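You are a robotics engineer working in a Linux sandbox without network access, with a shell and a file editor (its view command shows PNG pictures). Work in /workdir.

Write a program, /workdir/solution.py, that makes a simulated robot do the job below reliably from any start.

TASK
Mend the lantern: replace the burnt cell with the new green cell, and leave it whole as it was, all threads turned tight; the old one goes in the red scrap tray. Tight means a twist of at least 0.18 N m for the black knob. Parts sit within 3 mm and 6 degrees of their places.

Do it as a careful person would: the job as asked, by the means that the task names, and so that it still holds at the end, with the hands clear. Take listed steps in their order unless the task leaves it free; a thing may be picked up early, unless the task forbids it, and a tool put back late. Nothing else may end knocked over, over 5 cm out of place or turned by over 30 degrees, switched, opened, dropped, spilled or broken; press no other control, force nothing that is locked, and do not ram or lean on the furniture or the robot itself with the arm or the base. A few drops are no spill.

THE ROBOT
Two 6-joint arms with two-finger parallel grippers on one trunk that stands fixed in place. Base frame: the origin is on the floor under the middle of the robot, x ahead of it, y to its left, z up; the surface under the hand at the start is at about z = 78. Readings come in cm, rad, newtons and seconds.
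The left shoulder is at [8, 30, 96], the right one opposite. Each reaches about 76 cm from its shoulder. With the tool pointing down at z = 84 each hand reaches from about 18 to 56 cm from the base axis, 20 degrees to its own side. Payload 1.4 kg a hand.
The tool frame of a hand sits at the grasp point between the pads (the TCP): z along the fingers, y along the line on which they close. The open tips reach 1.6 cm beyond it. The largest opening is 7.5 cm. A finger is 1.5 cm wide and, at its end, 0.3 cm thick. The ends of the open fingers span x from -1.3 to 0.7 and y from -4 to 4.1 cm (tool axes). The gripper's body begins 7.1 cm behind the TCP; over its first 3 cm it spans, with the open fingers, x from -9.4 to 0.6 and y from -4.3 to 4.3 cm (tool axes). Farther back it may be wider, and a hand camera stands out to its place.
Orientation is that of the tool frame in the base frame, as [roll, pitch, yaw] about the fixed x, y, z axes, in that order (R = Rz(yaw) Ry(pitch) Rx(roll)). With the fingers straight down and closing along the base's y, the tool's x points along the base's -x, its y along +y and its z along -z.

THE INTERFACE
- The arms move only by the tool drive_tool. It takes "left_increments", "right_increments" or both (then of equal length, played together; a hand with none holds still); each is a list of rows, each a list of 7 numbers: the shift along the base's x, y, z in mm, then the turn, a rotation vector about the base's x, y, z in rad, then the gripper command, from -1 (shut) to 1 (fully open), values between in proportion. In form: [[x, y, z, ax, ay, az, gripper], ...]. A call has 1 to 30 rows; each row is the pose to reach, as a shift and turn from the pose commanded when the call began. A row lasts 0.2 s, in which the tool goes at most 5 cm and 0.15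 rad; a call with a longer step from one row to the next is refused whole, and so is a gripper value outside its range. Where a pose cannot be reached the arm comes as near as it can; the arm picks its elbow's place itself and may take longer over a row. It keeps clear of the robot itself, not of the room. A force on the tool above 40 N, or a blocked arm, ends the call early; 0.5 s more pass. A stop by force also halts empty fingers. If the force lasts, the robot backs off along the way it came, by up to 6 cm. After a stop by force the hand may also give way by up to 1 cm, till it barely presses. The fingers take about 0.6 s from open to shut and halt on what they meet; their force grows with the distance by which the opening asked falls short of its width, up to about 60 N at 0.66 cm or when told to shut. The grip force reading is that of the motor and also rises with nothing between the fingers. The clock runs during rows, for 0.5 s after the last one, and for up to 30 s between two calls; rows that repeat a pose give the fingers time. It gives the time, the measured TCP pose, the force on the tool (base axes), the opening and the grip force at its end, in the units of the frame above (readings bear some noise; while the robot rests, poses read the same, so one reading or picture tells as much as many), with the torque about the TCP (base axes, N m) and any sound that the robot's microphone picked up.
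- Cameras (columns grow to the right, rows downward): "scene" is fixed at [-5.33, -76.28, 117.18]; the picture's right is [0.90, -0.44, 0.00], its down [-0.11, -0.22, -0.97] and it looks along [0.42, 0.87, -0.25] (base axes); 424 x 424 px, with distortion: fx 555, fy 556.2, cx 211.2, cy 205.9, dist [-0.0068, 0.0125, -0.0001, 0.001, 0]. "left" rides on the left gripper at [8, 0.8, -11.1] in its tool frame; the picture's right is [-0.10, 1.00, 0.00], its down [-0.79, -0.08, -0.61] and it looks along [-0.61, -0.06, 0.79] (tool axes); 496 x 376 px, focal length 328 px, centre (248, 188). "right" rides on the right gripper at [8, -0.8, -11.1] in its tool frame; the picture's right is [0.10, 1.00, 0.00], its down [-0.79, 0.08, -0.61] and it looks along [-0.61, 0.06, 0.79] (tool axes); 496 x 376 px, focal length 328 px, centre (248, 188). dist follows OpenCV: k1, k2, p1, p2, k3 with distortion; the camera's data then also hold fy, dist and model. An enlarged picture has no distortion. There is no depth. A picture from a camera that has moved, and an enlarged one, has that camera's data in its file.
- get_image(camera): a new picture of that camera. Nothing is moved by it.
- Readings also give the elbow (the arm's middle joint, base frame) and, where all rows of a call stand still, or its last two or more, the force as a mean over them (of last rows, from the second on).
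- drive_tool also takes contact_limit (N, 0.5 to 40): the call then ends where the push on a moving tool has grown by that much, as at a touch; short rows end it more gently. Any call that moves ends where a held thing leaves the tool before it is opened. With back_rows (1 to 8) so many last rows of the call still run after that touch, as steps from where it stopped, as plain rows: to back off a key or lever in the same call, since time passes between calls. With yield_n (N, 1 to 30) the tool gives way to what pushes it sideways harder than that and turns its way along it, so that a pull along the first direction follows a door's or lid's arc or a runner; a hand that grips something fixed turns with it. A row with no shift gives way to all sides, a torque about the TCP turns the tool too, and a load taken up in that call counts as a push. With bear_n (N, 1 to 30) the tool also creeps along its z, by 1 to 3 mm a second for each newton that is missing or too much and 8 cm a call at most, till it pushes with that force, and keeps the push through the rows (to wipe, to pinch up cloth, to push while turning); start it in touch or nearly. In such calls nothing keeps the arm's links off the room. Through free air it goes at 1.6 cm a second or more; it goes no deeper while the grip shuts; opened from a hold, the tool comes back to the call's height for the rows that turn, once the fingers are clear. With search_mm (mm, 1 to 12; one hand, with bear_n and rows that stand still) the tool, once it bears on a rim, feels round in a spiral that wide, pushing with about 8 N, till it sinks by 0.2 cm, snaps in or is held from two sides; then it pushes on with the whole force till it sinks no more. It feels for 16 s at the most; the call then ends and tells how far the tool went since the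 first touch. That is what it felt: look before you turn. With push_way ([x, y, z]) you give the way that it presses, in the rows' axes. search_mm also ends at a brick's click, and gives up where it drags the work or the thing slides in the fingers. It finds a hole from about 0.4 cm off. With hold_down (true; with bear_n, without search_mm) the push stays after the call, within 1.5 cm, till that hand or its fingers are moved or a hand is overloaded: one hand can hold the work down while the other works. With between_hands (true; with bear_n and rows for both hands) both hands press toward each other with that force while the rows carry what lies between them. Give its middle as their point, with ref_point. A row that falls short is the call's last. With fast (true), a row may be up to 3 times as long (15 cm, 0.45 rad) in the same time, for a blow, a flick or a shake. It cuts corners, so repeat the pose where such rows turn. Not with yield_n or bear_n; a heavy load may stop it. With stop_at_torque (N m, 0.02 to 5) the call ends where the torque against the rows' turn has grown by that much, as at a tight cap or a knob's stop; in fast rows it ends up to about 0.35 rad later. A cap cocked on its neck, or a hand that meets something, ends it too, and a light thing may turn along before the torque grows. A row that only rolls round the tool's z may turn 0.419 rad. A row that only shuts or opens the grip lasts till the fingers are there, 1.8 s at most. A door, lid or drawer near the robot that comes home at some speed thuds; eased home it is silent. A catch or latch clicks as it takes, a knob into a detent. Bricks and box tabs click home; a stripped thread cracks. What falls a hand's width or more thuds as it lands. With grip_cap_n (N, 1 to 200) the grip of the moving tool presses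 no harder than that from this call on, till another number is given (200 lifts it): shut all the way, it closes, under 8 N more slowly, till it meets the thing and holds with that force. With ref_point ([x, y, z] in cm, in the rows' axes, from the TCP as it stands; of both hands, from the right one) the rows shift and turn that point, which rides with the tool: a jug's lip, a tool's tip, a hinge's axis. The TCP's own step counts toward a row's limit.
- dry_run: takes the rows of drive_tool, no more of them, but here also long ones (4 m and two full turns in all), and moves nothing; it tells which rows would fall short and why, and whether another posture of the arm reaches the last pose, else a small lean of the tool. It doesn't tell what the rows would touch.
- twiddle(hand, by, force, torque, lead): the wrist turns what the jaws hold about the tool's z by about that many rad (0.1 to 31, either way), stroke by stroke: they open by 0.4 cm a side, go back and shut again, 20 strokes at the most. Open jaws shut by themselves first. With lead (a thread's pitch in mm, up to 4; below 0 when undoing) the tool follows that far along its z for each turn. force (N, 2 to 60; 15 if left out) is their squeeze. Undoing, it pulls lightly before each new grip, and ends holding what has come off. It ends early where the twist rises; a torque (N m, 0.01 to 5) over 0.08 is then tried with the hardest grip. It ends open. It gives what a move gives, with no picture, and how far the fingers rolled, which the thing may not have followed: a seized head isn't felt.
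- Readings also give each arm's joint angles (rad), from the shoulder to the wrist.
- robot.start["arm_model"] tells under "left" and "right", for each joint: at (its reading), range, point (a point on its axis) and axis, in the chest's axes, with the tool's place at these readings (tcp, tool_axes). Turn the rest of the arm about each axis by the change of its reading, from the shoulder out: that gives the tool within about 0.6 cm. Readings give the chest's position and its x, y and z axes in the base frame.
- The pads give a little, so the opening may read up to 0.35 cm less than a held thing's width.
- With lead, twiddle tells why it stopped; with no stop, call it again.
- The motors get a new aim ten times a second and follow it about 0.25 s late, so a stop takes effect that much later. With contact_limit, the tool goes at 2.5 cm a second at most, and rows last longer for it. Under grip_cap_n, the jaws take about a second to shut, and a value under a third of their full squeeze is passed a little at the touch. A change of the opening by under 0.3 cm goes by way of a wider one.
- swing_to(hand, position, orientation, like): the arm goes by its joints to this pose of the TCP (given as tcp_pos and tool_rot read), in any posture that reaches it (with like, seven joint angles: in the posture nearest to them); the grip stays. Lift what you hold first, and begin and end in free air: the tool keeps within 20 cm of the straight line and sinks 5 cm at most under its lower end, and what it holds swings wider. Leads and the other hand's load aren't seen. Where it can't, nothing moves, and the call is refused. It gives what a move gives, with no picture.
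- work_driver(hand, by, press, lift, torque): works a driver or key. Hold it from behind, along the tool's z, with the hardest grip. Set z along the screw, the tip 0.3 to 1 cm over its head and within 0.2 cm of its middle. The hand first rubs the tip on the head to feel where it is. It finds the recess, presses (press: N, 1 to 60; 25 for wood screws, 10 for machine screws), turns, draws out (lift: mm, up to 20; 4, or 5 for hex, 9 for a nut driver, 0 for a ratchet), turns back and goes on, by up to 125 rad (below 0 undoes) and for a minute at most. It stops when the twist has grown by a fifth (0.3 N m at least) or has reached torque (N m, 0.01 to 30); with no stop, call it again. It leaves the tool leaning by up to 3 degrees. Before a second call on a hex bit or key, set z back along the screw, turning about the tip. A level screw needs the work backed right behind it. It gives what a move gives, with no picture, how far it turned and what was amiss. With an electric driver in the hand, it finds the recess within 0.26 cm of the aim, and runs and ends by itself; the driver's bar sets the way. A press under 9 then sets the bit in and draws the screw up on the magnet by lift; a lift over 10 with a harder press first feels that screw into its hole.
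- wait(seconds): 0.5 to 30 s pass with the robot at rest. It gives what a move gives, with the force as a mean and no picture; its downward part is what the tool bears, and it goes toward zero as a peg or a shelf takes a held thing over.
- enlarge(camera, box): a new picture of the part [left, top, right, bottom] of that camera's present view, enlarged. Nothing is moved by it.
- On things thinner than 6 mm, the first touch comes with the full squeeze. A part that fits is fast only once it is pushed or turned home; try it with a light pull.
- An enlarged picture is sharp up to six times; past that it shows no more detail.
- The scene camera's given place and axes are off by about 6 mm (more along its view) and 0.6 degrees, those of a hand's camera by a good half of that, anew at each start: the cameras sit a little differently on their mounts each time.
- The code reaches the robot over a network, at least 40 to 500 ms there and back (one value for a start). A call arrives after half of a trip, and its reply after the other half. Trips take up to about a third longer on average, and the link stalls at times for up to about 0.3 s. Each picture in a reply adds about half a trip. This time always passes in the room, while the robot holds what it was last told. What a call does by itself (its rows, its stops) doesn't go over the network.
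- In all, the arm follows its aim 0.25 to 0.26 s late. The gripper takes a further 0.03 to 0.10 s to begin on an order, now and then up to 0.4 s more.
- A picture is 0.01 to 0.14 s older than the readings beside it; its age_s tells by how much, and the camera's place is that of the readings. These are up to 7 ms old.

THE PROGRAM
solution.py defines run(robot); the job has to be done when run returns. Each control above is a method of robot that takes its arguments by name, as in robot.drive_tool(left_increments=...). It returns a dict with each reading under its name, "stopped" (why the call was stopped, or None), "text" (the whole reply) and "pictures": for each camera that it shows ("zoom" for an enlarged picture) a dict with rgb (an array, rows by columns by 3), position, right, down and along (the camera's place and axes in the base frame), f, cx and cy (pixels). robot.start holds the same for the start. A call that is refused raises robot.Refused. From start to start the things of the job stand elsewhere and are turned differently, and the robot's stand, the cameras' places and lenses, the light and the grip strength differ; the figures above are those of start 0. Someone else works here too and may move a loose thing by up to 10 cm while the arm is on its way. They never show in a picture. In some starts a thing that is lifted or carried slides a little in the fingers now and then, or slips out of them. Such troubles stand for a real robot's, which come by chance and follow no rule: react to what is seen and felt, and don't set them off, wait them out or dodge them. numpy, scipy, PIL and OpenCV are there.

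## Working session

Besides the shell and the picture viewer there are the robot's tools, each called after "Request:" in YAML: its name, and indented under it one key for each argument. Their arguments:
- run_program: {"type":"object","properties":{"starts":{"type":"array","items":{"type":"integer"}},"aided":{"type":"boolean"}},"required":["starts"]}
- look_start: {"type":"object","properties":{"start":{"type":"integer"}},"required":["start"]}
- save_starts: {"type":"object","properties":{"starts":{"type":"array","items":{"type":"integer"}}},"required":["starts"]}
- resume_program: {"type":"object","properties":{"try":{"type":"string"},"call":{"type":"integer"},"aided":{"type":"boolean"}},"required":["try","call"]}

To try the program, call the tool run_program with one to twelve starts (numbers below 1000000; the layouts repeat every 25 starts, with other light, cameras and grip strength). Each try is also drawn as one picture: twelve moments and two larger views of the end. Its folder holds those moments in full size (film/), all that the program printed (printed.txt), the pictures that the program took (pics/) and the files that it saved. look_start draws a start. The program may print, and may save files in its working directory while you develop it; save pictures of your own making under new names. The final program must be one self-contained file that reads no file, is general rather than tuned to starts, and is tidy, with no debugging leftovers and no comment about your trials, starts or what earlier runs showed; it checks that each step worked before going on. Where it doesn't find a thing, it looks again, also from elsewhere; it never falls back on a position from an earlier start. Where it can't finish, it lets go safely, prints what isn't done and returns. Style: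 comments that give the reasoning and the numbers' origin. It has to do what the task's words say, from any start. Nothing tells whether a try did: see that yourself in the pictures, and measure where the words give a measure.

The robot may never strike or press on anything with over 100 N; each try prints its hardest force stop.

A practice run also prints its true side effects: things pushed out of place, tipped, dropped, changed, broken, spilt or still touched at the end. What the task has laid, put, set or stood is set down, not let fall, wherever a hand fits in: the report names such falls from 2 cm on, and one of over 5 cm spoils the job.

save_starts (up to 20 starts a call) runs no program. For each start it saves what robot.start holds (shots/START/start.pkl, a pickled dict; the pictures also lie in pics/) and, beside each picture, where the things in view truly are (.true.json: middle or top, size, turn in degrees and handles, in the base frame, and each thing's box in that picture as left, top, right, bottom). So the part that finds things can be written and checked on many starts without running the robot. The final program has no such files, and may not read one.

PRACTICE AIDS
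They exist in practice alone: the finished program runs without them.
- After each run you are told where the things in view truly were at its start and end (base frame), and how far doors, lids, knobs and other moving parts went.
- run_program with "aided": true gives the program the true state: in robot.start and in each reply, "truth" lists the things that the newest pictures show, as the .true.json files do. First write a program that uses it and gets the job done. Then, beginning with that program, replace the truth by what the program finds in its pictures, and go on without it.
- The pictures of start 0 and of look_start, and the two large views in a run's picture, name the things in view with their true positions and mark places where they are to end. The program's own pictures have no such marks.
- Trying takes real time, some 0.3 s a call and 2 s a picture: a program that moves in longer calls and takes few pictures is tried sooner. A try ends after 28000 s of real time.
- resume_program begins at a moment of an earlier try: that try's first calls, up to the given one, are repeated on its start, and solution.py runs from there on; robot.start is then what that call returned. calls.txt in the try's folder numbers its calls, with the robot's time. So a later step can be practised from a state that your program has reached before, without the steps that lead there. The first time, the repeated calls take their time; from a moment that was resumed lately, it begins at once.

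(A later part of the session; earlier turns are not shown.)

Request:
run_program:
  starts: [200,201,202,203,204,205,206,207,208,209,210,211]

```text
start 200: the program ran to its end; ended at 947 s after 527 calls; force stops 0; side effects: none; picture: runs/026_start200/film.png
truly, at the start (base frame, cm): green cell middle [31.6, -0.4, 82.0], turned 160.0 degrees; light tower middle [43.5, 15.0, 86.9], turned -90.0 degrees; lantern globe middle [43.5, 15.0, 88.5], turned -90.0 degrees; lantern hat middle [43.5, 15.0, 91.4], turned -90.0 degrees; black knob middle [43.5, 15.0, 93.4], turned -90.0 degrees; red scrap tray top [42.5, -13.5, 79.2], turned -90.0 degrees; lantern body middle [43.5, 15.0, 86.2], turned -90.0 degrees; grey rework board middle [42.5, 15.0, 79.5], turned -90.0 degrees; battery lead middle [42.5, -45.6, 79.0], turned to -0.0 degrees (shut 0.0, open 110.0); red scrap tray middle [42.5, -13.5, 80.5], turned -90.0 degrees; battery lead middle [43.4, -45.8, 79.1], turned to 0.0 degrees (shut 0.0, open 110.0); battery lead middle [41.9, -46.1, 78.9], turned to 0.0 degrees (shut 0.0, open 110.0); battery lead middle [43.8, -46.6, 79.3], turned to 0.0 degrees (shut 0.0, open 110.0); driver board middle [41.2, -48.2, 78.6], turned to -0.0 degrees (shut 0.0, open 170.0); battery middle [43.7, -50.4, 79.3], turned 174.0 degrees; battery middle [50.1, -48.0, 79.3], turned 3.0 degrees
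truly, at the end (base frame, cm): light tower middle [43.6, 15.2, 86.9], turned -90.0 degrees; lantern globe middle [43.6, 15.2, 88.5], turned -90.0 degrees; lantern hat middle [43.6, 15.2, 91.4], turned -91.0 degrees; black knob middle [43.6, 15.2, 93.4], turned -171.0 degrees; burnt cell middle [43.6, -14.2, 82.4], turned 125.0 degrees; red scrap tray top [42.4, -13.5, 79.2], turned -90.0 degrees; battery middle [33.8, -48.0, 79.3], turned -4.0 degrees; driver board middle [35.9, -50.0, 78.6], turned to -0.0 degrees (shut 0.0, open 170.0); lantern body middle [43.6, 15.2, 86.2], turned -88.0 degrees; driver board middle [41.2, -48.2, 78.6], turned to -0.0 degrees (shut 0.0, open 170.0); grey rework board middle [42.4, 15.1, 79.5], turned -90.0 degrees; battery middle [43.7, -50.4, 79.3], turned 174.0 degrees; driver board middle [33.2, -59.8, 78.6], turned to -0.0 degrees (shut 0.0, open 170.0); battery middle [35.9, -61.6, 79.3], turned -173.0 degrees; driver board middle [47.7, -50.2, 78.6], turned to 0.0 degrees (shut 0.0, open 170.0); battery middle [50.1, -48.0, 79.3], turned 3.0 degrees
truly, parts that move: battery lead turns from 0 (shut) to 110 (open) degrees: -0 at the start, -0 to -0 on the way, -0 at the end; battery lead turns from 0 (shut) to 110 (open) degrees: 0 at the start, 0 to 0 on the way, 0 at the end; battery lead turns from 0 (shut) to 110 (open) degrees: 0 at the start, 0 to 0 on the way, 0 at the end; battery lead turns from 0 (shut) to 110 (open) degrees: 0 at the start, 0 to 0 on the way, 0 at the end; driver board turns from 0 (shut) to 170 (open) degrees: -0 at the start, -0 to -0 on the way, -0 at the end; driver board turns from 0 (shut) to 170 (open) degrees: -0 at the start, -0 to -0 on the way, -0 at the end; driver board turns from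 0 (shut) to 170 (open) degrees: 0 at the start, 0 to 0 on the way, 0 at the end; driver board turns from 0 (shut) to 170 (open) degrees: -0 at the start, -0 to -0 on the way, -0 at the end
The lantern is mended.

start 201: the program ran to its end; ended at 1004 s after 504 calls; force stops 0; side effects: none; picture: runs/026_start201/film.png
truly, at the start (base frame, cm): green cell middle [36.0, 28.6, 82.0], turned 102.0 degrees; light tower middle [43.5, 25.0, 86.9], turned -90.0 degrees; lantern globe middle [43.5, 25.0, 88.5], turned -90.0 degrees; lantern hat middle [43.5, 25.0, 91.4], turned -90.0 degrees; black knob middle [43.5, 25.0, 93.4], turned -90.0 degrees; battery lead middle [42.5, -35.6, 79.0], turned to -0.0 degrees (shut 0.0, open 110.0); battery lead middle [41.9, -36.1, 78.9], turned to 0.0 degrees (shut 0.0, open 110.0); driver board middle [41.2, -38.2, 78.6], turned to -0.0 degrees (shut 0.0, open 170.0); battery middle [33.8, -38.0, 79.3], turned -4.0 degrees; battery middle [43.7, -40.4, 79.3], turned 174.0 degrees; driver board middle [35.9, -40.0, 78.6], turned to -0.0 degrees (shut 0.0, open 170.0); lantern body middle [43.5, 25.0, 86.2], turned -90.0 degrees; battery lead middle [35.6, -42.1, 78.9], turned to 0.0 degrees (shut 0.0, open 110.0); battery middle [50.1, -38.0, 79.3], turned 3.0 degrees; driver board middle [47.7, -40.2, 78.6], turned to 0.0 degrees (shut 0.0, open 170.0); grey rework board middle [42.5, 25.0, 79.5], turned -90.0 degrees
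truly, at the end (base frame, cm): light tower middle [43.4, 25.5, 86.9], turned -93.0 degrees; lantern globe middle [43.4, 25.5, 88.5], turned -93.0 degrees; lantern hat middle [43.4, 25.5, 91.4], turned -93.0 degrees; black knob middle [43.3, 25.5, 93.4], turned -106.0 degrees; burnt cell middle [43.9, -4.9, 82.4], turned 141.0 degrees; red scrap tray top [42.5, -3.5, 79.2], turned -90.0 degrees; battery middle [33.8, -38.0, 79.3], turned -4.0 degrees; driver board middle [35.9, -40.0, 78.6], turned to -0.0 degrees (shut 0.0, open 170.0); lantern body middle [43.3, 25.5, 86.2], turned -93.0 degrees; driver board middle [33.2, -49.8, 78.6], turned to -0.0 degrees (shut 0.0, open 170.0); driver board middle [41.2, -38.2, 78.6], turned to -0.0 degrees (shut 0.0, open 170.0); grey rework board middle [42.5, 25.0, 79.5], turned -90.0 degrees; battery middle [35.9, -51.6, 79.3], turned -173.0 degrees; battery middle [43.7, -40.4, 79.3], turned 174.0 degrees; battery middle [41.3, -49.2, 79.3], turned 9.0 degrees; driver board middle [47.7, -40.2, 78.6], turned to 0.0 degrees (shut 0.0, open 170.0)
truly, parts that move: battery lead turns from 0 (shut) to 110 (open) degrees: -0 at the start, -0 to -0 on the way, -0 at the end; battery lead turns from 0 (shut) to 110 (open) degrees: 0 at the start, 0 to 0 on the way, 0 at the end; driver board turns from 0 (shut) to 170 (open) degrees: -0 at the start, -0 to -0 on the way, -0 at the end; driver board turns from 0 (shut) to 170 (open) degrees: -0 at the start, -0 to -0 on the way, -0 at the end; battery lead turns from 0 (shut) to 110 (open) degrees: 0 at the start, 0 to 0 on the way, 0 at the end; driver board turns from 0 (shut) to 170 (open) degrees: 0 at the start, 0 to 0 on the way, 0 at the end; battery lead turns from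 0 (shut) to 110 (open) degrees: 0 at the start, 0 to 0 on the way, 0 at the end; battery lead turns from 0 (shut) to 110 (open) degrees: -0 at the start, -0 to -0 on the way, -0 at the end
The lantern is mended.

start 202: the program ran to its end; ended at 1107 s after 560 calls; force stops 0; side effects: none; picture: runs/026_start202/film.png
truly, at the start (base frame, cm): green cell middle [45.7, 10.3, 82.0], turned 165.0 degrees; light tower middle [48.5, 20.0, 86.9], turned -90.0 degrees; lantern globe middle [48.5, 20.0, 88.5], turned -90.0 degrees; lantern hat middle [48.5, 20.0, 91.4], turned -90.0 degrees; black knob middle [48.5, 20.0, 93.4], turned -90.0 degrees; red scrap tray top [47.5, -8.5, 79.2], turned -90.0 degrees; lantern body middle [48.5, 20.0, 86.2], turned -90.0 degrees; battery middle [38.8, -43.0, 79.3], turned -4.0 degrees; battery lead middle [47.5, -40.6, 79.0], turned to -0.0 degrees (shut 0.0, open 110.0); battery lead middle [46.9, -41.1, 78.9], turned to 0.0 degrees (shut 0.0, open 110.0); grey rework board middle [47.5, 20.0, 79.5], turned -90.0 degrees; battery lead middle [48.4, -40.8, 79.1], turned to 0.0 degrees (shut 0.0, open 110.0); battery lead middle [48.8, -41.6, 79.3], turned to 0.0 degrees (shut 0.0, open 110.0); driver board middle [46.2, -43.2, 78.6], turned to -0.0 degrees (shut 0.0, open 170.0); driver board middle [40.9, -45.0, 78.6], turned to -0.0 degrees (shut 0.0, open 170.0); battery middle [48.7, -45.4, 79.3], turned 174.0 degrees
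truly, at the end (base frame, cm): light tower middle [48.1, 20.1, 86.9], turned -91.0 degrees; lantern globe middle [48.1, 20.1, 88.5], turned -92.0 degrees; lantern hat middle [48.1, 20.1, 91.4], turned -87.0 degrees; black knob middle [48.1, 20.1, 93.4], turned -100.0 degrees; burnt cell middle [48.3, -10.2, 82.4], turned 137.0 degrees; red scrap tray top [47.6, -8.5, 79.2], turned -90.0 degrees; battery middle [38.8, -43.0, 79.3], turned -4.0 degrees; driver board middle [40.9, -45.0, 78.6], turned to -0.0 degrees (shut 0.0, open 170.0); lantern body middle [48.1, 20.1, 86.2], turned -89.0 degrees; driver board middle [46.2, -43.2, 78.6], turned to -0.0 degrees (shut 0.0, open 170.0); driver board middle [38.2, -54.8, 78.6], turned to -0.0 degrees (shut 0.0, open 170.0); grey rework board middle [47.6, 20.0, 79.5], turned -90.0 degrees; battery middle [48.7, -45.4, 79.3], turned 174.0 degrees; battery middle [40.9, -56.6, 79.3], turned -173.0 degrees; battery middle [46.3, -54.2, 79.3], turned 9.0 degrees; driver board middle [52.7, -45.2, 78.6], turned to 0.0 degrees (shut 0.0, open 170.0)
truly, parts that move: battery lead turns from 0 (shut) to 110 (open) degrees: -0 at the start, -0 to -0 on the way, -0 at the end; battery lead turns from 0 (shut) to 110 (open) degrees: 0 at the start, 0 to 0 on the way, 0 at the end; battery lead turns from 0 (shut) to 110 (open) degrees: 0 at the start, 0 to 0 on the way, 0 at the end; battery lead turns from 0 (shut) to 110 (open) degrees: 0 at the start, 0 to 0 on the way, 0 at the end; driver board turns from 0 (shut) to 170 (open) degrees: -0 at the start, -0 to -0 on the way, -0 at the end; driver board turns from 0 (shut) to 170 (open) degrees: -0 at the start, -0 to -0 on the way, -0 at the end; driver board turns from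 0 (shut) to 170 (open) degrees: 0 at the start, 0 to 0 on the way, 0 at the end; battery lead turns from 0 (shut) to 110 (open) degrees: 0 at the start, 0 to 0 on the way, 0 at the end
The lantern is mended.

start 203: the program ran to its end; ended at 924 s after 520 calls; force stops 0; side effects: none; picture: runs/026_start203/film.png
truly, at the start (base frame, cm): green cell middle [41.2, 13.2, 82.0], turned -117.0 degrees; light tower middle [38.5, 20.0, 86.9], turned -90.0 degrees; lantern globe middle [38.5, 20.0, 88.5], turned -90.0 degrees; lantern hat middle [38.5, 20.0, 91.4], turned -90.0 degrees; black knob middle [38.5, 20.0, 93.4], turned -90.0 degrees; red scrap tray top [36.6, -4.4, 79.2], turned 15.0 degrees; lantern body middle [38.5, 20.0, 86.2], turned -90.0 degrees; grey rework board middle [37.5, 20.0, 79.5], turned -90.0 degrees; battery lead middle [38.4, -40.8, 79.1], turned to 0.0 degrees (shut 0.0, open 110.0); battery lead middle [37.5, -40.6, 79.0], turned to -0.0 degrees (shut 0.0, open 110.0); battery lead middle [38.8, -41.6, 79.3], turned to 0.0 degrees (shut 0.0, open 110.0); battery middle [45.1, -43.0, 79.3], turned 3.0 degrees; driver board middle [36.2, -43.2, 78.6], turned to -0.0 degrees (shut 0.0, open 170.0); battery middle [38.7, -45.4, 79.3], turned 174.0 degrees; driver board middle [42.7, -45.2, 78.6], turned to 0.0 degrees (shut 0.0, open 170.0); battery middle [49.7, -43.0, 79.3], turned 6.0 degrees
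truly, at the end (base frame, cm): light tower middle [38.4, 20.0, 86.9], turned -91.0 degrees; lantern globe middle [38.4, 20.0, 88.5], turned -91.0 degrees; lantern hat middle [38.4, 20.0, 91.4], turned -92.0 degrees; black knob middle [38.4, 20.0, 93.4], turned -86.0 degrees; burnt cell middle [37.5, -5.7, 82.4], turned 130.0 degrees; red scrap tray top [36.6, -4.4, 79.2], turned 15.0 degrees; battery middle [28.8, -43.0, 79.3], turned -4.0 degrees; driver board middle [30.9, -45.0, 78.6], turned to -0.0 degrees (shut 0.0, open 170.0); lantern body middle [38.4, 20.0, 86.2], turned -90.0 degrees; driver board middle [36.2, -43.2, 78.6], turned to -0.0 degrees (shut 0.0, open 170.0); battery lead middle [28.7, -52.0, 79.0], turned to -0.0 degrees (shut 0.0, open 110.0); grey rework board middle [37.5, 20.0, 79.5], turned -90.0 degrees; battery middle [38.7, -45.4, 79.3], turned 174.0 degrees; driver board middle [28.2, -54.8, 78.6], turned to -0.0 degrees (shut 0.0, open 170.0); battery middle [30.9, -56.6, 79.3], turned -173.0 degrees; battery middle [36.3, -54.2, 79.3], turned 9.0 degrees
truly, parts that move: battery lead turns from 0 (shut) to 110 (open) degrees: 0 at the start, 0 to 0 on the way, 0 at the end; battery lead turns from 0 (shut) to 110 (open) degrees: -0 at the start, -0 to -0 on the way, -0 at the end; battery lead turns from 0 (shut) to 110 (open) degrees: 0 at the start, 0 to 0 on the way, 0 at the end; driver board turns from 0 (shut) to 170 (open) degrees: -0 at the start, -0 to -0 on the way, -0 at the end; driver board turns from 0 (shut) to 170 (open) degrees: 0 at the start, 0 to 0 on the way, 0 at the end; driver board turns from 0 (shut) to 170 (open) degrees: -0 at the start, -0 to -0 on the way, -0 at the end; battery lead turns from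 0 (shut) to 110 (open) degrees: -0 at the start, -0 to -0 on the way, -0 at the end; driver board turns from 0 (shut) to 170 (open) degrees: -0 at the start, -0 to -0 on the way, -0 at the end
The lantern is mended.

start 204: the program ran to its end; ended at 761 s after 409 calls; force stops 0; side effects: ln body was pushed out of place; picture: runs/026_start204/film.png
truly, at the start (base frame, cm): green cell middle [38.6, 15.9, 82.0], turned 54.0 degrees; light tower middle [48.5, 15.0, 86.9], turned -90.0 degrees; lantern globe middle [48.5, 15.0, 88.5], turned -90.0 degrees; lantern hat middle [48.5, 15.0, 91.4], turned -90.0 degrees; black knob middle [48.5, 15.0, 93.4], turned -90.0 degrees; red scrap tray top [53.6, -4.7, 79.2], turned 77.0 degrees; lantern body middle [48.5, 15.0, 86.2], turned -90.0 degrees; grey rework board middle [47.5, 15.0, 79.5], turned -90.0 degrees; battery lead middle [47.5, -45.6, 79.0], turned to -0.0 degrees (shut 0.0, open 110.0); battery lead middle [46.9, -46.1, 78.9], turned to 0.0 degrees (shut 0.0, open 110.0); battery lead middle [48.4, -45.8, 79.1], turned to 0.0 degrees (shut 0.0, open 110.0); battery lead middle [48.8, -46.6, 79.3], turned to 0.0 degrees (shut 0.0, open 110.0); driver board middle [46.2, -48.2, 78.6], turned to -0.0 degrees (shut 0.0, open 170.0); battery middle [48.7, -50.4, 79.3], turned 174.0 degrees; battery middle [55.1, -48.0, 79.3], turned 3.0 degrees; driver board middle [52.7, -50.2, 78.6], turned to 0.0 degrees (shut 0.0, open 170.0)
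truly, at the end (base frame, cm): green cell middle [38.6, 15.9, 82.0], turned 54.0 degrees; green cell middle [42.8, 27.9, 82.5], turned 174.0 degrees; light tower middle [41.9, 41.2, 82.1], turned -65.0 degrees; lantern globe middle [41.9, 41.2, 83.7], turned -65.0 degrees; lantern hat middle [49.7, 15.1, 79.9], turned -102.0 degrees; black knob middle [51.8, 37.8, 79.6], turned -71.0 degrees; burnt cell middle [40.0, 28.2, 82.5], turned 174.0 degrees; red scrap tray top [53.6, -4.7, 79.2], turned 77.0 degrees; lantern body middle [41.4, 28.1, 86.2], turned 174.0 degrees; battery middle [38.8, -48.0, 79.3], turned -4.0 degrees; driver board middle [40.9, -50.0, 78.6], turned to -0.0 degrees (shut 0.0, open 170.0); driver board middle [46.2, -48.2, 78.6], turned to -0.0 degrees (shut 0.0, open 170.0); grey rework board middle [47.5, 15.0, 79.5], turned -90.0 degrees; driver board middle [38.2, -59.8, 78.6], turned to -0.0 degrees (shut 0.0, open 170.0); battery middle [48.7, -50.4, 79.3], turned 174.0 degrees; battery middle [40.9, -61.6, 79.3], turned -173.0 degrees
truly, parts that move: battery lead turns from 0 (shut) to 110 (open) degrees: -0 at the start, -0 to -0 on the way, -0 at the end; battery lead turns from 0 (shut) to 110 (open) degrees: 0 at the start, 0 to 0 on the way, 0 at the end; battery lead turns from 0 (shut) to 110 (open) degrees: 0 at the start, 0 to 0 on the way, 0 at the end; battery lead turns from 0 (shut) to 110 (open) degrees: 0 at the start, 0 to 0 on the way, 0 at the end; driver board turns from 0 (shut) to 170 (open) degrees: -0 at the start, -0 to -0 on the way, -0 at the end; driver board turns from 0 (shut) to 170 (open) degrees: 0 at the start, 0 to 0 on the way, 0 at the end; driver board turns from 0 (shut) to 170 (open) degrees: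 -0 at the start, -0 to -0 on the way, -0 at the end; driver board turns from 0 (shut) to 170 (open) degrees: -0 at the start, -0 to -0 on the way, -0 at the end
Gave up: the burnt cell cannot be found. Not done: put the burnt cell in the tray, put in the new cell, turn the lantern back, put on the light tower, put on the hat, screw the knob tight, stand the lantern as it stood, take the hand away.

start 205: the program ran to its end; ended at 958 s after 559 calls; force stops 0; side effects: none; picture: runs/026_start205/film.png
truly, at the start (base frame, cm): green cell middle [51.9, -13.7, 82.0], turned -141.0 degrees; light tower middle [48.5, 5.0, 86.9], turned -90.0 degrees; lantern globe middle [48.5, 5.0, 88.5], turned -90.0 degrees; lantern hat middle [48.5, 5.0, 91.4], turned -90.0 degrees; black knob middle [48.5, 5.0, 93.4], turned -90.0 degrees; red scrap tray top [47.5, -23.5, 79.2], turned -90.0 degrees; red scrap tray middle [47.5, -23.5, 80.5], turned -90.0 degrees; lantern body middle [48.5, 5.0, 86.2], turned -90.0 degrees; grey rework board middle [47.5, 5.0, 79.5], turned -90.0 degrees; battery middle [38.8, -58.0, 79.3], turned -4.0 degrees; driver board middle [46.2, -58.2, 78.6], turned to -0.0 degrees (shut 0.0, open 170.0); driver board middle [40.9, -60.0, 78.6], turned to -0.0 degrees (shut 0.0, open 170.0); battery middle [48.7, -60.4, 79.3], turned 174.0 degrees; green press button middle [74.6, -29.1, 85.7], slid to -0.0 (shut 0.0, open 0.5); thin nylon block middle [75.5, -37.8, 84.0], turned -78.0 degrees; battery tray middle [51.5, -65.0, 79.1], turned -90.0 degrees
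truly, at the end (base frame, cm): light tower middle [48.5, 5.0, 86.9], turned -89.0 degrees; lantern globe middle [48.5, 5.0, 88.5], turned -89.0 degrees; lantern hat middle [48.5, 5.0, 91.4], turned -90.0 degrees; black knob middle [48.5, 4.9, 93.4], turned -87.0 degrees; burnt cell middle [48.1, -23.3, 82.4], turned 131.0 degrees; red scrap tray top [47.5, -23.5, 79.2], turned -90.0 degrees; red scrap tray middle [47.5, -23.5, 80.5], turned -90.0 degrees; battery middle [38.8, -58.0, 79.3], turned -4.0 degrees; driver board middle [40.9, -60.0, 78.6], turned to -0.0 degrees (shut 0.0, open 170.0); lantern body middle [48.5, 4.9, 86.2], turned -89.0 degrees; driver board middle [46.2, -58.2, 78.6], turned to -0.0 degrees (shut 0.0, open 170.0); grey rework board middle [47.5, 5.0, 79.5], turned -90.0 degrees; battery middle [48.7, -60.4, 79.3], turned 174.0 degrees; driver board middle [38.2, -69.8, 78.6], turned to -0.0 degrees (shut 0.0, open 170.0); driver board middle [52.7, -60.2, 78.6], turned to 0.0 degrees (shut 0.0, open 170.0); battery middle [55.1, -58.0, 79.3], turned 3.0 degrees
truly, parts that move: driver board turns from 0 (shut) to 170 (open) degrees: -0 at the start, -0 to -0 on the way, -0 at the end; driver board turns from 0 (shut) to 170 (open) degrees: -0 at the start, -0 to -0 on the way, -0 at the end; green press button slides from 0 (shut) to 5 (open) mm: -0 at the start, -0 to -0 on the way, -0 at the end; driver board turns from 0 (shut) to 170 (open) degrees: -0 at the start, -0 to -0 on the way, -0 at the end; driver board turns from 0 (shut) to 170 (open) degrees: 0 at the start, 0 to 0 on the way, 0 at the end
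The lantern is mended.

start 206: the program ran to its end; ended at 874 s after 451 calls; force stops 0; side effects: none; picture: runs/026_start206/film.png
truly, at the start (base frame, cm): green cell middle [51.7, 16.2, 82.0], turned -13.0 degrees; light tower middle [43.5, 25.0, 86.9], turned -90.0 degrees; lantern globe middle [43.5, 25.0, 88.5], turned -90.0 degrees; lantern hat middle [43.5, 25.0, 91.4], turned -90.0 degrees; black knob middle [43.5, 25.0, 93.4], turned -90.0 degrees; battery lead middle [42.5, -35.6, 79.0], turned to -0.0 degrees (shut 0.0, open 110.0); battery lead middle [41.9, -36.1, 78.9], turned to 0.0 degrees (shut 0.0, open 110.0); battery lead middle [43.4, -35.8, 79.1], turned to 0.0 degrees (shut 0.0, open 110.0); driver board middle [41.2, -38.2, 78.6], turned to -0.0 degrees (shut 0.0, open 170.0); battery middle [33.8, -38.0, 79.3], turned -4.0 degrees; battery middle [43.7, -40.4, 79.3], turned 174.0 degrees; driver board middle [35.9, -40.0, 78.6], turned to -0.0 degrees (shut 0.0, open 170.0); battery middle [50.1, -38.0, 79.3], turned 3.0 degrees; lantern body middle [43.5, 25.0, 86.2], turned -90.0 degrees; driver board middle [47.7, -40.2, 78.6], turned to 0.0 degrees (shut 0.0, open 170.0); grey rework board middle [42.5, 25.0, 79.5], turned -90.0 degrees
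truly, at the end (base frame, cm): green cell middle [43.3, 23.8, 82.5], turned 93.0 degrees; light tower middle [43.4, 25.3, 86.9], turned -96.0 degrees; lantern globe middle [43.5, 25.3, 88.5], turned -96.0 degrees; lantern hat middle [38.7, 44.1, 79.9], turned -44.0 degrees; black knob middle [41.3, 13.9, 79.6], turned -105.0 degrees; battery middle [33.8, -38.0, 79.3], turned -4.0 degrees; driver board middle [35.9, -40.0, 78.6], turned to -0.0 degrees (shut 0.0, open 170.0); lantern body middle [43.4, 25.2, 86.2], turned -95.0 degrees; driver board middle [33.2, -49.8, 78.6], turned to -0.0 degrees (shut 0.0, open 170.0); driver board middle [41.2, -38.2, 78.6], turned to -0.0 degrees (shut 0.0, open 170.0); grey rework board middle [42.5, 25.0, 79.5], turned -90.0 degrees; battery middle [35.9, -51.6, 79.3], turned -173.0 degrees; battery middle [43.7, -40.4, 79.3], turned 174.0 degrees; battery middle [41.3, -49.2, 79.3], turned 9.0 degrees; driver board middle [47.7, -40.2, 78.6], turned to 0.0 degrees (shut 0.0, open 170.0); battery tray middle [46.5, -45.0, 79.1], turned -90.0 degrees
truly, parts that move: battery lead turns from 0 (shut) to 110 (open) degrees: -0 at the start, -0 to -0 on the way, -0 at the end; battery lead turns from 0 (shut) to 110 (open) degrees: 0 at the start, 0 to 0 on the way, 0 at the end; battery lead turns from 0 (shut) to 110 (open) degrees: 0 at the start, 0 to 0 on the way, 0 at the end; driver board turns from 0 (shut) to 170 (open) degrees: -0 at the start, -0 to -0 on the way, -0 at the end; driver board turns from 0 (shut) to 170 (open) degrees: -0 at the start, -0 to -0 on the way, -0 at the end; driver board turns from 0 (shut) to 170 (open) degrees: 0 at the start, 0 to 0 on the way, 0 at the end; driver board turns from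 0 (shut) to 170 (open) degrees: -0 at the start, -0 to -0 on the way, -0 at the end; battery lead turns from 0 (shut) to 110 (open) degrees: 0 at the start, 0 to 0 on the way, 0 at the end
Gave up: the hat cannot be found. Not done: put on the hat, screw the knob tight, stand the lantern as it stood, take the hand away.

start 207: the program ran to its end; ended at 900 s after 482 calls; force stops 0; side effects: none; picture: runs/026_start207/film.png
truly, at the start (base frame, cm): green cell middle [40.6, 35.3, 82.0], turned -167.0 degrees; light tower middle [43.5, 25.0, 86.9], turned -90.0 degrees; lantern globe middle [43.5, 25.0, 88.5], turned -90.0 degrees; lantern hat middle [43.5, 25.0, 91.4], turned -90.0 degrees; black knob middle [43.5, 25.0, 93.4], turned -90.0 degrees; red scrap tray top [46.3, 1.6, 79.2], turned 127.0 degrees; battery lead middle [42.5, -35.6, 79.0], turned to -0.0 degrees (shut 0.0, open 110.0); battery lead middle [41.9, -36.1, 78.9], turned to 0.0 degrees (shut 0.0, open 110.0); battery lead middle [43.4, -35.8, 79.1], turned to 0.0 degrees (shut 0.0, open 110.0); battery lead middle [43.8, -36.6, 79.3], turned to 0.0 degrees (shut 0.0, open 110.0); driver board middle [41.2, -38.2, 78.6], turned to -0.0 degrees (shut 0.0, open 170.0); battery middle [33.8, -38.0, 79.3], turned -4.0 degrees; battery middle [43.7, -40.4, 79.3], turned 174.0 degrees; driver board middle [35.9, -40.0, 78.6], turned to -0.0 degrees (shut 0.0, open 170.0); lantern body middle [43.5, 25.0, 86.2], turned -90.0 degrees; battery middle [50.1, -38.0, 79.3], turned 3.0 degrees
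truly, at the end (base frame, cm): light tower middle [43.8, 25.2, 86.9], turned -101.0 degrees; lantern globe middle [43.8, 25.2, 88.5], turned -101.0 degrees; lantern hat middle [43.8, 25.2, 91.4], turned -103.0 degrees; black knob middle [43.8, 25.1, 93.4], turned -155.0 degrees; burnt cell middle [47.0, 1.4, 82.4], turned 142.0 degrees; red scrap tray top [46.3, 1.6, 79.2], turned 127.0 degrees; battery middle [33.8, -38.0, 79.3], turned -4.0 degrees; driver board middle [35.9, -40.0, 78.6], turned to -0.0 degrees (shut 0.0, open 170.0); lantern body middle [43.8, 25.1, 86.2], turned -100.0 degrees; driver board middle [33.2, -49.8, 78.6], turned to -0.0 degrees (shut 0.0, open 170.0); driver board middle [41.2, -38.2, 78.6], turned to -0.0 degrees (shut 0.0, open 170.0); grey rework board middle [42.5, 25.0, 79.5], turned -90.0 degrees; battery middle [35.9, -51.6, 79.3], turned -173.0 degrees; battery middle [43.7, -40.4, 79.3], turned 174.0 degrees; battery middle [41.3, -49.2, 79.3], turned 9.0 degrees; driver board middle [47.7, -40.2, 78.6], turned to 0.0 degrees (shut 0.0, open 170.0)
truly, parts that move: battery lead turns from 0 (shut) to 110 (open) degrees: -0 at the start, -0 to -0 on the way, -0 at the end; battery lead turns from 0 (shut) to 110 (open) degrees: 0 at the start, 0 to 0 on the way, 0 at the end; battery lead turns from 0 (shut) to 110 (open) degrees: 0 at the start, 0 to 0 on the way, 0 at the end; battery lead turns from 0 (shut) to 110 (open) degrees: 0 at the start, 0 to 0 on the way, 0 at the end; driver board turns from 0 (shut) to 170 (open) degrees: -0 at the start, -0 to -0 on the way, -0 at the end; driver board turns from 0 (shut) to 170 (open) degrees: -0 at the start, -0 to -0 on the way, -0 at the end; driver board turns from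 0 (shut) to 170 (open) degrees: -0 at the start, -0 to -0 on the way, -0 at the end; battery lead turns from 0 (shut) to 110 (open) degrees: 0 at the start, 0 to 0 on the way, 0 at the end
The lantern is mended.

start 208: the program ran to its end; ended at 876 s after 502 calls; force stops 0; side effects: none; picture: runs/026_start208/film.png
truly, at the start (base frame, cm): green cell middle [38.1, 2.2, 82.0], turned 16.0 degrees; light tower middle [43.5, 20.0, 86.9], turned -90.0 degrees; lantern globe middle [43.5, 20.0, 88.5], turned -90.0 degrees; lantern hat middle [43.5, 20.0, 91.4], turned -90.0 degrees; black knob middle [43.5, 20.0, 93.4], turned -90.0 degrees; red scrap tray top [42.5, -8.5, 79.2], turned -90.0 degrees; lantern body middle [43.5, 20.0, 86.2], turned -90.0 degrees; battery lead middle [42.5, -40.6, 79.0], turned to -0.0 degrees (shut 0.0, open 110.0); grey rework board middle [42.5, 20.0, 79.5], turned -90.0 degrees; battery lead middle [43.4, -40.8, 79.1], turned to 0.0 degrees (shut 0.0, open 110.0); battery lead middle [41.9, -41.1, 78.9], turned to 0.0 degrees (shut 0.0, open 110.0); battery lead middle [43.8, -41.6, 79.3], turned to 0.0 degrees (shut 0.0, open 110.0); driver board middle [41.2, -43.2, 78.6], turned to -0.0 degrees (shut 0.0, open 170.0); battery middle [43.7, -45.4, 79.3], turned 174.0 degrees; driver board middle [35.9, -45.0, 78.6], turned to -0.0 degrees (shut 0.0, open 170.0); battery middle [50.1, -43.0, 79.3], turned 3.0 degrees
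truly, at the end (base frame, cm): light tower middle [43.7, 19.9, 86.9], turned -89.0 degrees; lantern globe middle [43.7, 19.9, 88.5], turned -90.0 degrees; lantern hat middle [43.6, 19.9, 91.4], turned -90.0 degrees; black knob middle [43.7, 19.9, 93.4], turned -141.0 degrees; burnt cell middle [43.7, -9.4, 82.4], turned 130.0 degrees; red scrap tray top [42.5, -8.5, 79.2], turned -90.0 degrees; battery middle [33.8, -43.0, 79.3], turned -4.0 degrees; driver board middle [35.9, -45.0, 78.6], turned to -0.0 degrees (shut 0.0, open 170.0); lantern body middle [43.7, 19.9, 86.2], turned -89.0 degrees; driver board middle [41.2, -43.2, 78.6], turned to -0.0 degrees (shut 0.0, open 170.0); grey rework board middle [42.5, 20.0, 79.5], turned -90.0 degrees; driver board middle [33.2, -54.8, 78.6], turned to -0.0 degrees (shut 0.0, open 170.0); battery middle [43.7, -45.4, 79.3], turned 174.0 degrees; battery middle [35.9, -56.6, 79.3], turned -173.0 degrees; battery middle [41.3, -54.2, 79.3], turned 9.0 degrees; driver board middle [47.7, -45.2, 78.6], turned to 0.0 degrees (shut 0.0, open 170.0)
truly, parts that move: battery lead turns from 0 (shut) to 110 (open) degrees: -0 at the start, -0 to -0 on the way, -0 at the end; battery lead turns from 0 (shut) to 110 (open) degrees: 0 at the start, 0 to 0 on the way, 0 at the end; battery lead turns from 0 (shut) to 110 (open) degrees: 0 at the start, 0 to 0 on the way, 0 at the end; battery lead turns from 0 (shut) to 110 (open) degrees: 0 at the start, 0 to 0 on the way, 0 at the end; driver board turns from 0 (shut) to 170 (open) degrees: -0 at the start, -0 to -0 on the way, -0 at the end; driver board turns from 0 (shut) to 170 (open) degrees: -0 at the start, -0 to -0 on the way, -0 at the end; driver board turns from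 0 (shut) to 170 (open) degrees: 0 at the start, 0 to 0 on the way, 0 at the end; green press button slides from 0 (shut) to 5 (open) mm: -0 at the start, -0 to -0 on the way, -0 at the end
The lantern is mended.

start 209: the program ran to its end; ended at 1211 s after 579 calls; force stops 0; side effects: none; picture: runs/026_start209/film.png
truly, at the start (base frame, cm): green cell middle [56.7, 2.7, 82.0], turned -61.0 degrees; light tower middle [48.5, 15.0, 86.9], turned -90.0 degrees; lantern globe middle [48.5, 15.0, 88.5], turned -90.0 degrees; lantern hat middle [48.5, 15.0, 91.4], turned -90.0 degrees; black knob middle [48.5, 15.0, 93.4], turned -90.0 degrees; red scrap tray top [47.5, -13.5, 79.2], turned -90.0 degrees; lantern body middle [48.5, 15.0, 86.2], turned -90.0 degrees; grey rework board middle [47.5, 15.0, 79.5], turned -90.0 degrees; battery lead middle [47.5, -45.6, 79.0], turned to -0.0 degrees (shut 0.0, open 110.0); battery lead middle [46.9, -46.1, 78.9], turned to 0.0 degrees (shut 0.0, open 110.0); red scrap tray middle [47.5, -13.5, 80.5], turned -90.0 degrees; battery lead middle [48.4, -45.8, 79.1], turned to 0.0 degrees (shut 0.0, open 110.0); battery lead middle [48.8, -46.6, 79.3], turned to 0.0 degrees (shut 0.0, open 110.0); driver board middle [46.2, -48.2, 78.6], turned to -0.0 degrees (shut 0.0, open 170.0); battery middle [48.7, -50.4, 79.3], turned 174.0 degrees; battery middle [55.1, -48.0, 79.3], turned 3.0 degrees
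truly, at the end (base frame, cm): light tower middle [48.4, 14.9, 86.9], turned -90.0 degrees; lantern globe middle [48.4, 14.9, 88.5], turned -90.0 degrees; lantern hat middle [48.5, 14.9, 91.4], turned -90.0 degrees; black knob middle [48.4, 14.9, 93.4], turned -87.0 degrees; burnt cell middle [49.0, -14.6, 82.4], turned 137.0 degrees; red scrap tray top [47.6, -13.5, 79.2], turned -90.0 degrees; battery middle [38.8, -48.0, 79.3], turned -4.0 degrees; driver board middle [40.9, -50.0, 78.6], turned to -0.0 degrees (shut 0.0, open 170.0); driver board middle [46.2, -48.2, 78.6], turned to -0.0 degrees (shut 0.0, open 170.0); lantern body middle [48.4, 14.9, 86.2], turned -90.0 degrees; grey rework board middle [47.6, 15.0, 79.5], turned -90.0 degrees; driver board middle [38.2, -59.8, 78.6], turned to -0.0 degrees (shut 0.0, open 170.0); battery middle [48.7, -50.4, 79.3], turned 174.0 degrees; battery middle [40.9, -61.6, 79.3], turned -173.0 degrees; battery middle [46.3, -59.2, 79.3], turned 9.0 degrees; driver board middle [52.7, -50.2, 78.6], turned to 0.0 degrees (shut 0.0, open 170.0)
truly, parts that move: battery lead turns from 0 (shut) to 110 (open) degrees: -0 at the start, -0 to -0 on the way, -0 at the end; battery lead turns from 0 (shut) to 110 (open) degrees: 0 at the start, 0 to 0 on the way, 0 at the end; battery lead turns from 0 (shut) to 110 (open) degrees: 0 at the start, 0 to 0 on the way, 0 at the end; battery lead turns from 0 (shut) to 110 (open) degrees: 0 at the start, 0 to 0 on the way, 0 at the end; driver board turns from 0 (shut) to 170 (open) degrees: -0 at the start, -0 to -0 on the way, -0 at the end; driver board turns from 0 (shut) to 170 (open) degrees: -0 at the start, -0 to -0 on the way, -0 at the end; driver board turns from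 0 (shut) to 170 (open) degrees: 0 at the start, 0 to 0 on the way, 0 at the end; driver board turns from 0 (shut) to 170 (open) degrees: -0 at the start, -0 to -0 on the way, -0 at the end
The lantern is mended.

start 210: the program ran to its end; ended at 1033 s after 547 calls; force stops 0; side effects: none; picture: runs/026_start210/film.png
truly, at the start (base frame, cm): green cell middle [51.5, 23.1, 82.0], turned 165.0 degrees; light tower middle [43.5, 25.0, 86.9], turned -90.0 degrees; lantern globe middle [43.5, 25.0, 88.5], turned -90.0 degrees; lantern hat middle [43.5, 25.0, 91.4], turned -90.0 degrees; black knob middle [43.5, 25.0, 93.4], turned -90.0 degrees; red scrap tray top [42.5, -3.5, 79.2], turned -90.0 degrees; battery lead middle [42.5, -35.6, 79.0], turned to -0.0 degrees (shut 0.0, open 110.0); battery lead middle [41.9, -36.1, 78.9], turned to 0.0 degrees (shut 0.0, open 110.0); battery lead middle [43.4, -35.8, 79.1], turned to 0.0 degrees (shut 0.0, open 110.0); driver board middle [41.2, -38.2, 78.6], turned to -0.0 degrees (shut 0.0, open 170.0); battery middle [33.8, -38.0, 79.3], turned -4.0 degrees; battery middle [43.7, -40.4, 79.3], turned 174.0 degrees; driver board middle [35.9, -40.0, 78.6], turned to -0.0 degrees (shut 0.0, open 170.0); battery lead middle [35.6, -42.1, 78.9], turned to 0.0 degrees (shut 0.0, open 110.0); lantern body middle [43.5, 25.0, 86.2], turned -90.0 degrees; battery middle [50.1, -38.0, 79.3], turned 3.0 degrees
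truly, at the end (base frame, cm): light tower middle [42.9, 24.9, 86.9], turned -89.0 degrees; lantern globe middle [42.9, 24.9, 88.5], turned -89.0 degrees; lantern hat middle [42.9, 24.9, 91.4], turned -89.0 degrees; black knob middle [42.9, 24.9, 93.4], turned -141.0 degrees; burnt cell middle [44.3, -5.0, 82.4], turned 135.0 degrees; red scrap tray top [42.5, -3.5, 79.2], turned -90.0 degrees; battery middle [33.8, -38.0, 79.3], turned -4.0 degrees; driver board middle [35.9, -40.0, 78.6], turned to -0.0 degrees (shut 0.0, open 170.0); lantern body middle [42.9, 24.9, 86.2], turned -89.0 degrees; driver board middle [33.2, -49.8, 78.6], turned to -0.0 degrees (shut 0.0, open 170.0); driver board middle [41.2, -38.2, 78.6], turned to -0.0 degrees (shut 0.0, open 170.0); grey rework board middle [42.5, 25.0, 79.5], turned -90.0 degrees; battery middle [35.9, -51.6, 79.3], turned -173.0 degrees; battery middle [43.7, -40.4, 79.3], turned 174.0 degrees; battery middle [41.3, -49.2, 79.3], turned 9.0 degrees; driver board middle [47.7, -40.2, 78.6], turned to 0.0 degrees (shut 0.0, open 170.0)
truly, parts that move: battery lead turns from 0 (shut) to 110 (open) degrees: -0 at the start, -0 to -0 on the way, -0 at the end; battery lead turns from 0 (shut) to 110 (open) degrees: 0 at the start, 0 to 0 on the way, 0 at the end; battery lead turns from 0 (shut) to 110 (open) degrees: 0 at the start, 0 to 0 on the way, 0 at the end; driver board turns from 0 (shut) to 170 (open) degrees: -0 at the start, -0 to -0 on the way, -0 at the end; driver board turns from 0 (shut) to 170 (open) degrees: -0 at the start, -0 to -0 on the way, -0 at the end; battery lead turns from 0 (shut) to 110 (open) degrees: 0 at the start, 0 to 0 on the way, 0 at the end; battery lead turns from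 0 (shut) to 110 (open) degrees: -0 at the start, -0 to -0 on the way, -0 at the end; driver board turns from 0 (shut) to 170 (open) degrees: -0 at the start, -0 to -0 on the way, -0 at the end
The lantern is mended.

start 211: the program ran to its end; ended at 992 s after 579 calls; force stops 0; side effects: none; picture: runs/026_start211/film.png
truly, at the start (base frame, cm): green cell middle [40.4, -4.4, 82.0], turned 41.0 degrees; light tower middle [48.5, 10.0, 86.9], turned -90.0 degrees; lantern globe middle [48.5, 10.0, 88.5], turned -90.0 degrees; lantern hat middle [48.5, 10.0, 91.4], turned -90.0 degrees; black knob middle [48.5, 10.0, 93.4], turned -90.0 degrees; lantern body middle [48.5, 10.0, 86.2], turned -90.0 degrees; red scrap tray middle [52.1, -12.9, 80.5], turned 53.0 degrees; grey rework board middle [47.5, 10.0, 79.5], turned -90.0 degrees; battery middle [38.8, -53.0, 79.3], turned -4.0 degrees; battery middle [48.7, -55.4, 79.3], turned 174.0 degrees; battery middle [55.1, -53.0, 79.3], turned 3.0 degrees; battery middle [59.7, -53.0, 79.3], turned 6.0 degrees; battery tray middle [51.5, -60.0, 79.1], turned -90.0 degrees; driver board middle [62.6, -54.8, 78.6], turned to -0.0 degrees (shut 0.0, open 170.0); battery middle [46.3, -64.2, 79.3], turned 9.0 degrees; thin nylon block middle [75.5, -32.8, 84.0], turned -78.0 degrees
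truly, at the end (base frame, cm): light tower middle [48.4, 9.9, 86.9], turned -89.0 degrees; lantern globe middle [48.4, 9.9, 88.5], turned -89.0 degrees; lantern hat middle [48.4, 9.9, 91.4], turned -89.0 degrees; black knob middle [48.5, 9.9, 93.4], turned -93.0 degrees; burnt cell middle [52.3, -13.1, 82.4], turned 134.0 degrees; red scrap tray top [52.1, -12.9, 79.2], turned 53.0 degrees; battery middle [38.8, -53.0, 79.3], turned -4.0 degrees; driver board middle [40.9, -55.0, 78.6], turned to -0.0 degrees (shut 0.0, open 170.0); lantern body middle [48.5, 9.9, 86.2], turned -89.0 degrees; driver board middle [46.2, -53.2, 78.6], turned to -0.0 degrees (shut 0.0, open 170.0); grey rework board middle [47.5, 10.0, 79.5], turned -90.0 degrees; battery middle [48.7, -55.4, 79.3], turned 174.0 degrees; driver board middle [38.2, -64.8, 78.6], turned to -0.0 degrees (shut 0.0, open 170.0); battery middle [40.9, -66.6, 79.3], turned -173.0 degrees; driver board middle [52.7, -55.2, 78.6], turned to 0.0 degrees (shut 0.0, open 170.0); battery middle [55.1, -53.0, 79.3], turned 3.0 degrees
truly, parts that move: driver board turns from 0 (shut) to 170 (open) degrees: -0 at the start, -0 to -0 on the way, 0 at the end; driver board turns from 0 (shut) to 170 (open) degrees: -0 at the start, -0 to -0 on the way, -0 at the end; driver board turns from 0 (shut) to 170 (open) degrees: -0 at the start, -0 to -0 on the way, -0 at the end; driver board turns from 0 (shut) to 170 (open) degrees: 0 at the start, 0 to 0 on the way, 0 at the end; green press button slides from 0 (shut) to 5 (open) mm: -0 at the start, -0 to -0 on the way, -0 at the end; driver board turns from 0 (shut) to 170 (open) degrees: -0 at the start, -0 to -0 on the way, -0 at the end
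The lantern is mended.
```

```bash
cd /workdir; ls runs/026_start204 runs/026_start204/pics | head -20; ls runs/026_start204/pics | wc -l; sed -n '1,3p' runs/026_start204/calls.txt | cut -c1-400; cat runs/026_start204/calls.txt | awk 'NR>=215 && NR<=300' | cut -c1-90 | head -90; cat src/dev.py | head -c 6000
```

```text
runs/026_start204:
calls.txt
film
film.png
pics
printed.txt
solution.py

runs/026_start204/pics:
000_left.json
000_left.png
000_right.json
000_right.png
000_scene.json
000_scene.png
002_left.json
002_left.png
006_left.json
006_left.png
009_left.json
266
1 3.2 s drive_tool
2 3.3 s get_image
3 5.8 s drive_tool
215 394.4 s get_image
216 396.4 s drive_tool
217 399.0 s drive_tool
218 399.8 s drive_tool
219 400.8 s drive_tool
220 403.2 s drive_tool
221 403.2 s get_image
222 405.9 s drive_tool
223 406.0 s get_image
224 406.4 s enlarge
225 408.8 s drive_tool
226 410.2 s drive_tool
227 410.3 s get_image
228 413.1 s drive_tool
229 415.5 s drive_tool
230 415.5 s get_image
231 417.1 s drive_tool
232 418.3 s drive_tool
233 421.1 s drive_tool
234 423.3 s drive_tool
235 428.3 s drive_tool
236 429.7 s drive_tool
237 431.1 s drive_tool
238 432.5 s drive_tool
239 433.3 s drive_tool
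240 434.4 s drive_tool
241 436.8 s drive_tool
242 438.8 s drive_tool
243 440.2 s drive_tool
244 440.3 s get_image
245 440.8 s enlarge
246 444.5 s drive_tool
247 444.6 s get_image
248 447.3 s drive_tool
249 447.3 s get_image
250 450.0 s drive_tool
251 450.1 s get_image
252 452.8 s drive_tool
253 452.8 s get_image
254 457.3 s drive_tool
255 457.4 s get_image
256 461.3 s drive_tool
257 461.4 s get_image
258 464.5 s drive_tool
259 464.5 s get_image
260 465.6 s drive_tool
261 468.8 s drive_tool
262 468.9 s get_image
263 471.4 s drive_tool
264 471.5 s get_image
265 473.2 s drive_tool
266 475.8 s drive_tool
267 476.7 s drive_tool
268 479.3 s drive_tool
269 481.9 s drive_tool
270 482.6 s drive_tool
271 483.8 s drive_tool
272 486.2 s drive_tool
273 488.2 s drive_tool
274 488.3 s get_image
275 490.8 s drive_tool
276 490.9 s get_image
277 494.5 s drive_tool
278 494.6 s get_image
279 498.0 s drive_tool
280 498.0 s get_image
281 503.7 s drive_tool
282 503.8 s get_image
283 508.8 s drive_tool
284 508.9 s get_image
285 512.9 s drive_tool
286 512.9 s get_image
287 516.2 s drive_tool
288 516.2 s get_image
289 519.6 s drive_tool
290 519.6 s get_image
291 525.4 s drive_tool
292 525.5 s get_image
293 530.6 s drive_tool
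294 530.7 s get_image
295 532.1 s drive_tool
296 532.8 s drive_tool
297 535.2 s drive_tool
298 538.2 s drive_tool
299 538.3 s get_image
300 540.9 s drive_tool
from job import *
import pickle, time, traceback
np.set_printoptions(precision=2,suppress=True,linewidth=220)
J=[None];LAST={}
def note(*a):
    with open('notes.txt','a') as f: print(*a,file=f)
def plain(v): return (v.p,v.R) if isinstance(v,Pose) else v
def dump(**d):
    with open('log.pkl','ab') as f: pickle.dump({k:plain(v) for k,v in d.items()},f)
SHORT={'black knob':'K','lantern body':'B','lantern hat':'H','lantern globe':'G','light tower':'T','green cell':'gc','burnt cell':'bc','red scrap tray':'tray'}
def tru(*names):
    ts=[t for t in LAST.get('truth') or [] if t['name'] in SHORT and 'centre' in t and (not names or SHORT[t['name']] in names)]
    return ' | '.join(f"{SHORT[t['name']]} {' '.join('%g'%x for x in t['centre'])} y{t.get('yaw',0):g}"+(f" t{t['tilt']}" if t.get('tilt') else '') for t in ts)
class Spy:
    def __init__(s,robot): s.r=robot;s.start=robot.start;s.Refused=robot.Refused;s.n=0
    def __getattr__(s,name):
        def call(**kw):
            r=getattr(s.r,name)(**kw);s.n+=1
            if name!='drive_tool': LAST['truth']=r.get('truth');LAST['n']=s.n
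            else:
                extra=[x for x in r['text'].split('\n') if x and not x.startswith(('left_','right_','chest','t:','left joints','right joints','head pan','stops so far'))]
                if extra or r['stopped']: note('   !!',s.n,r['stopped'],extra)
            return r
        return call
def wrap_method(cls,name,before=None,after=None):
    f=getattr(cls,name)
    def g(self,*a,**k):
        if before: before(self,*a,**k)
        r=f(self,*a,**k)
        if after: after(self,r,*a,**k)
        return r
    setattr(cls,name,g)
def hook():
    def after_follow(h,r,goals,press=0,**k):
        T=h.tool();g=goals[-1];e=T.p-g.p;a=ahead(g)
        note('      mv',h.robot.n,'t',h.reply['t'],'tip',T(TIP)-UP*BOARD_Z,'err',np.array([e@a,e@np.cross(UP,a),e[2]]),np.degrees(rotvec(T.R@g.R.T)).round(1),'P',press,'F',np.array(h.reply[h.side+'_wrist_force']).round(0),'Tz',h.twist,'gap',h.gap)
    wrap_method(Hand,'follow',after=after_follow)
    def after_look(h,v,*a,**k):
        j=J[0];v.n=LAST['n']
        dump(kind='look',side=h.side,n=v.n,r={k:x for k,x in h.reply.items() if k not in('pictures','arm_model')},tool=h.tool(),pose=v.pose,errors=h.errors.copy(),truth=LAST['truth'])
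    wrap_method(Hand,'look',after=after_look)
    wrap_method(Hand,'shut',after=lambda h,r,f:note('    shut',f,h.gap,h.reply['left_grip_force']))
    def after_fit(v,r,thing,others,spread,aside=None):
        p=r[0];m=UP*thing.height/2
        note('    fit',getattr(v,'n',0),thing.name,'sp',spread[0],'share %.2f'%r[1],'foot',p.p-UP*BOARD_Z,'tilt',np.degrees(p.axis[:2]).round(1),'moved',p(m)-thing.pose(m))
        dump(kind='fit',n=getattr(v,'n',0),name=thing.name,cones=[tuple(c) for c in thing.cones],prior=thing.pose,found=p,share=r[1],view=v.pose,spread=spread,aside=aside,others=[(o.name,[tuple(c) for c in o.cones],plain(o.pose)) for o in others])
    wrap_method(View,'fit',after=after_fit)
    def state(j,r,*a,**k):
        rel=j.body.inv()(j.pose(j.held).p) if j.held else ''
        note('   = rel',rel,'head %.0f'%heading(j.body.R[:,0]),'||',tru())
    wrap_method(Bench,'see_lantern',after=state);wrap_method(Bench,'see_part',after=lambda j,r,p,d:p.where!='lantern' and state(j,r))
    wrap_method(Bench,'see_held',after=lambda j,r,*a:note('   = held',j.in_hand.p,'pitch %.1f'%(angle(j.in_hand.axis,-UP)-j.lean),'||',tru()))
    def fmt(x): return x.name if isinstance(x,Thing) else ('%.1f'%x if isinstance(x,float) else '' if isinstance(x,(View,Pose,tuple)) else x)
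    for n in 'find take lift lower let_go set_down park fetch line_up insert straddle regrip shift_lantern free_hand take_stock find_part'.split():
        wrap_method(Job,n,before=lambda j,*a,n=n,**k:note('  >',n,*map(fmt,a)))
    for n in 'work_spot see_button see_wells see_tray seat_miss knob_comes_off way_in tray_place ground_is tray_holds_cell'.split():
        wrap_method(Job,n,after=lambda j,r,*a,n=n,**k:note('  <',n,r,*map(fmt,a),'rise %.0f'%j.undone))
    wrap_method(Job,'plan_strokes',after=lambda j,r,*a:note('  < span',j.span,j.knob.lean,np.degrees(j.hand.errors[:8]),j.hand.errors[8],j.hand.errors[11:14]))
    wrap_method(Job,'plan',after=lambda j,r,g:(r[1]<-.3) and note('  < TIGHT WAY',r[1],len(r[0])))
    wrap_method(Hand,'find_command',after=lambda h,r:note('  < find_command'))
    f=Trouble.__init__
    def init(s,*a): f(s,*a);note(' ## TROUBLE',*a)
    Trouble.__init__=init
    def attempt(j,step,f=Job.attempt):
        k=j.done=getattr(j,'done',-1)+1
        if not(RESUME and k<RESUME['k']): note('STEP',k,step.__name__ if 'lambda' not in step.__name__ else j.steps()[k][0],'call',j.robot.n,'t',j.hand.reply['t'],'real %.0f'%(time.time()-T0))
        if RESUME and k<RESUME['k']: return
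        save(j,k);f(j,step)
    Job.attempt=attempt
    wrap_method(Job,'__init__',after=lambda j,r,robot:(J.__setitem__(0,j),RESUME and restore(j)))
def pack(o):
    return {k:('A',v[0],v[1].p,v[1].R) if k=='anchor' and v else ('P',v.p,v.R) if isinstance(v,Pose) else ('N',v.name) if isinstance(v,Part) else ('V',v) for k,v in o.__dict__.items() if k not in('robot','hand','chain','wide','reply','cones','parts','done','mouth','grip','width','force')}
def save(j,k):
    st={a:b for a,b in j.robot.start.items() if a not in('pictures','truth')};st['pictures']={'left':{a:b for a,b in j.robot.start['pictures']['left'].items() if a!='rgb'}}
    pickle.dump(dict(k=k,n=j.robot.n,start=st,hand=pack(j.hand),job=pack(j),parts=[pack(p) for p in j.parts]),open(f'cp_{k}.pkl','wb'))
def restore(j):
    P={p.name:p for p in j.parts};j.robot.n=RESUME['n']
    for o,d in[(j.hand,RESUME['hand']),(j,RESUME['job'])]+list(zip(j.parts,RESUME['parts'])):
        for k,v in d.items(): setattr(o,k,(v[1],Pose(*v[2:])) if v[0]=='A' else Pose(*v[1:]) if v[0]=='P' else P[v[1]] if v[0]=='N' else v[1])
RESUME=None
T0=time.time();run0=run
def run(robot):
    hook()
    spy=Spy(robot)
    if RESUME: spy.start=RESUME
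```

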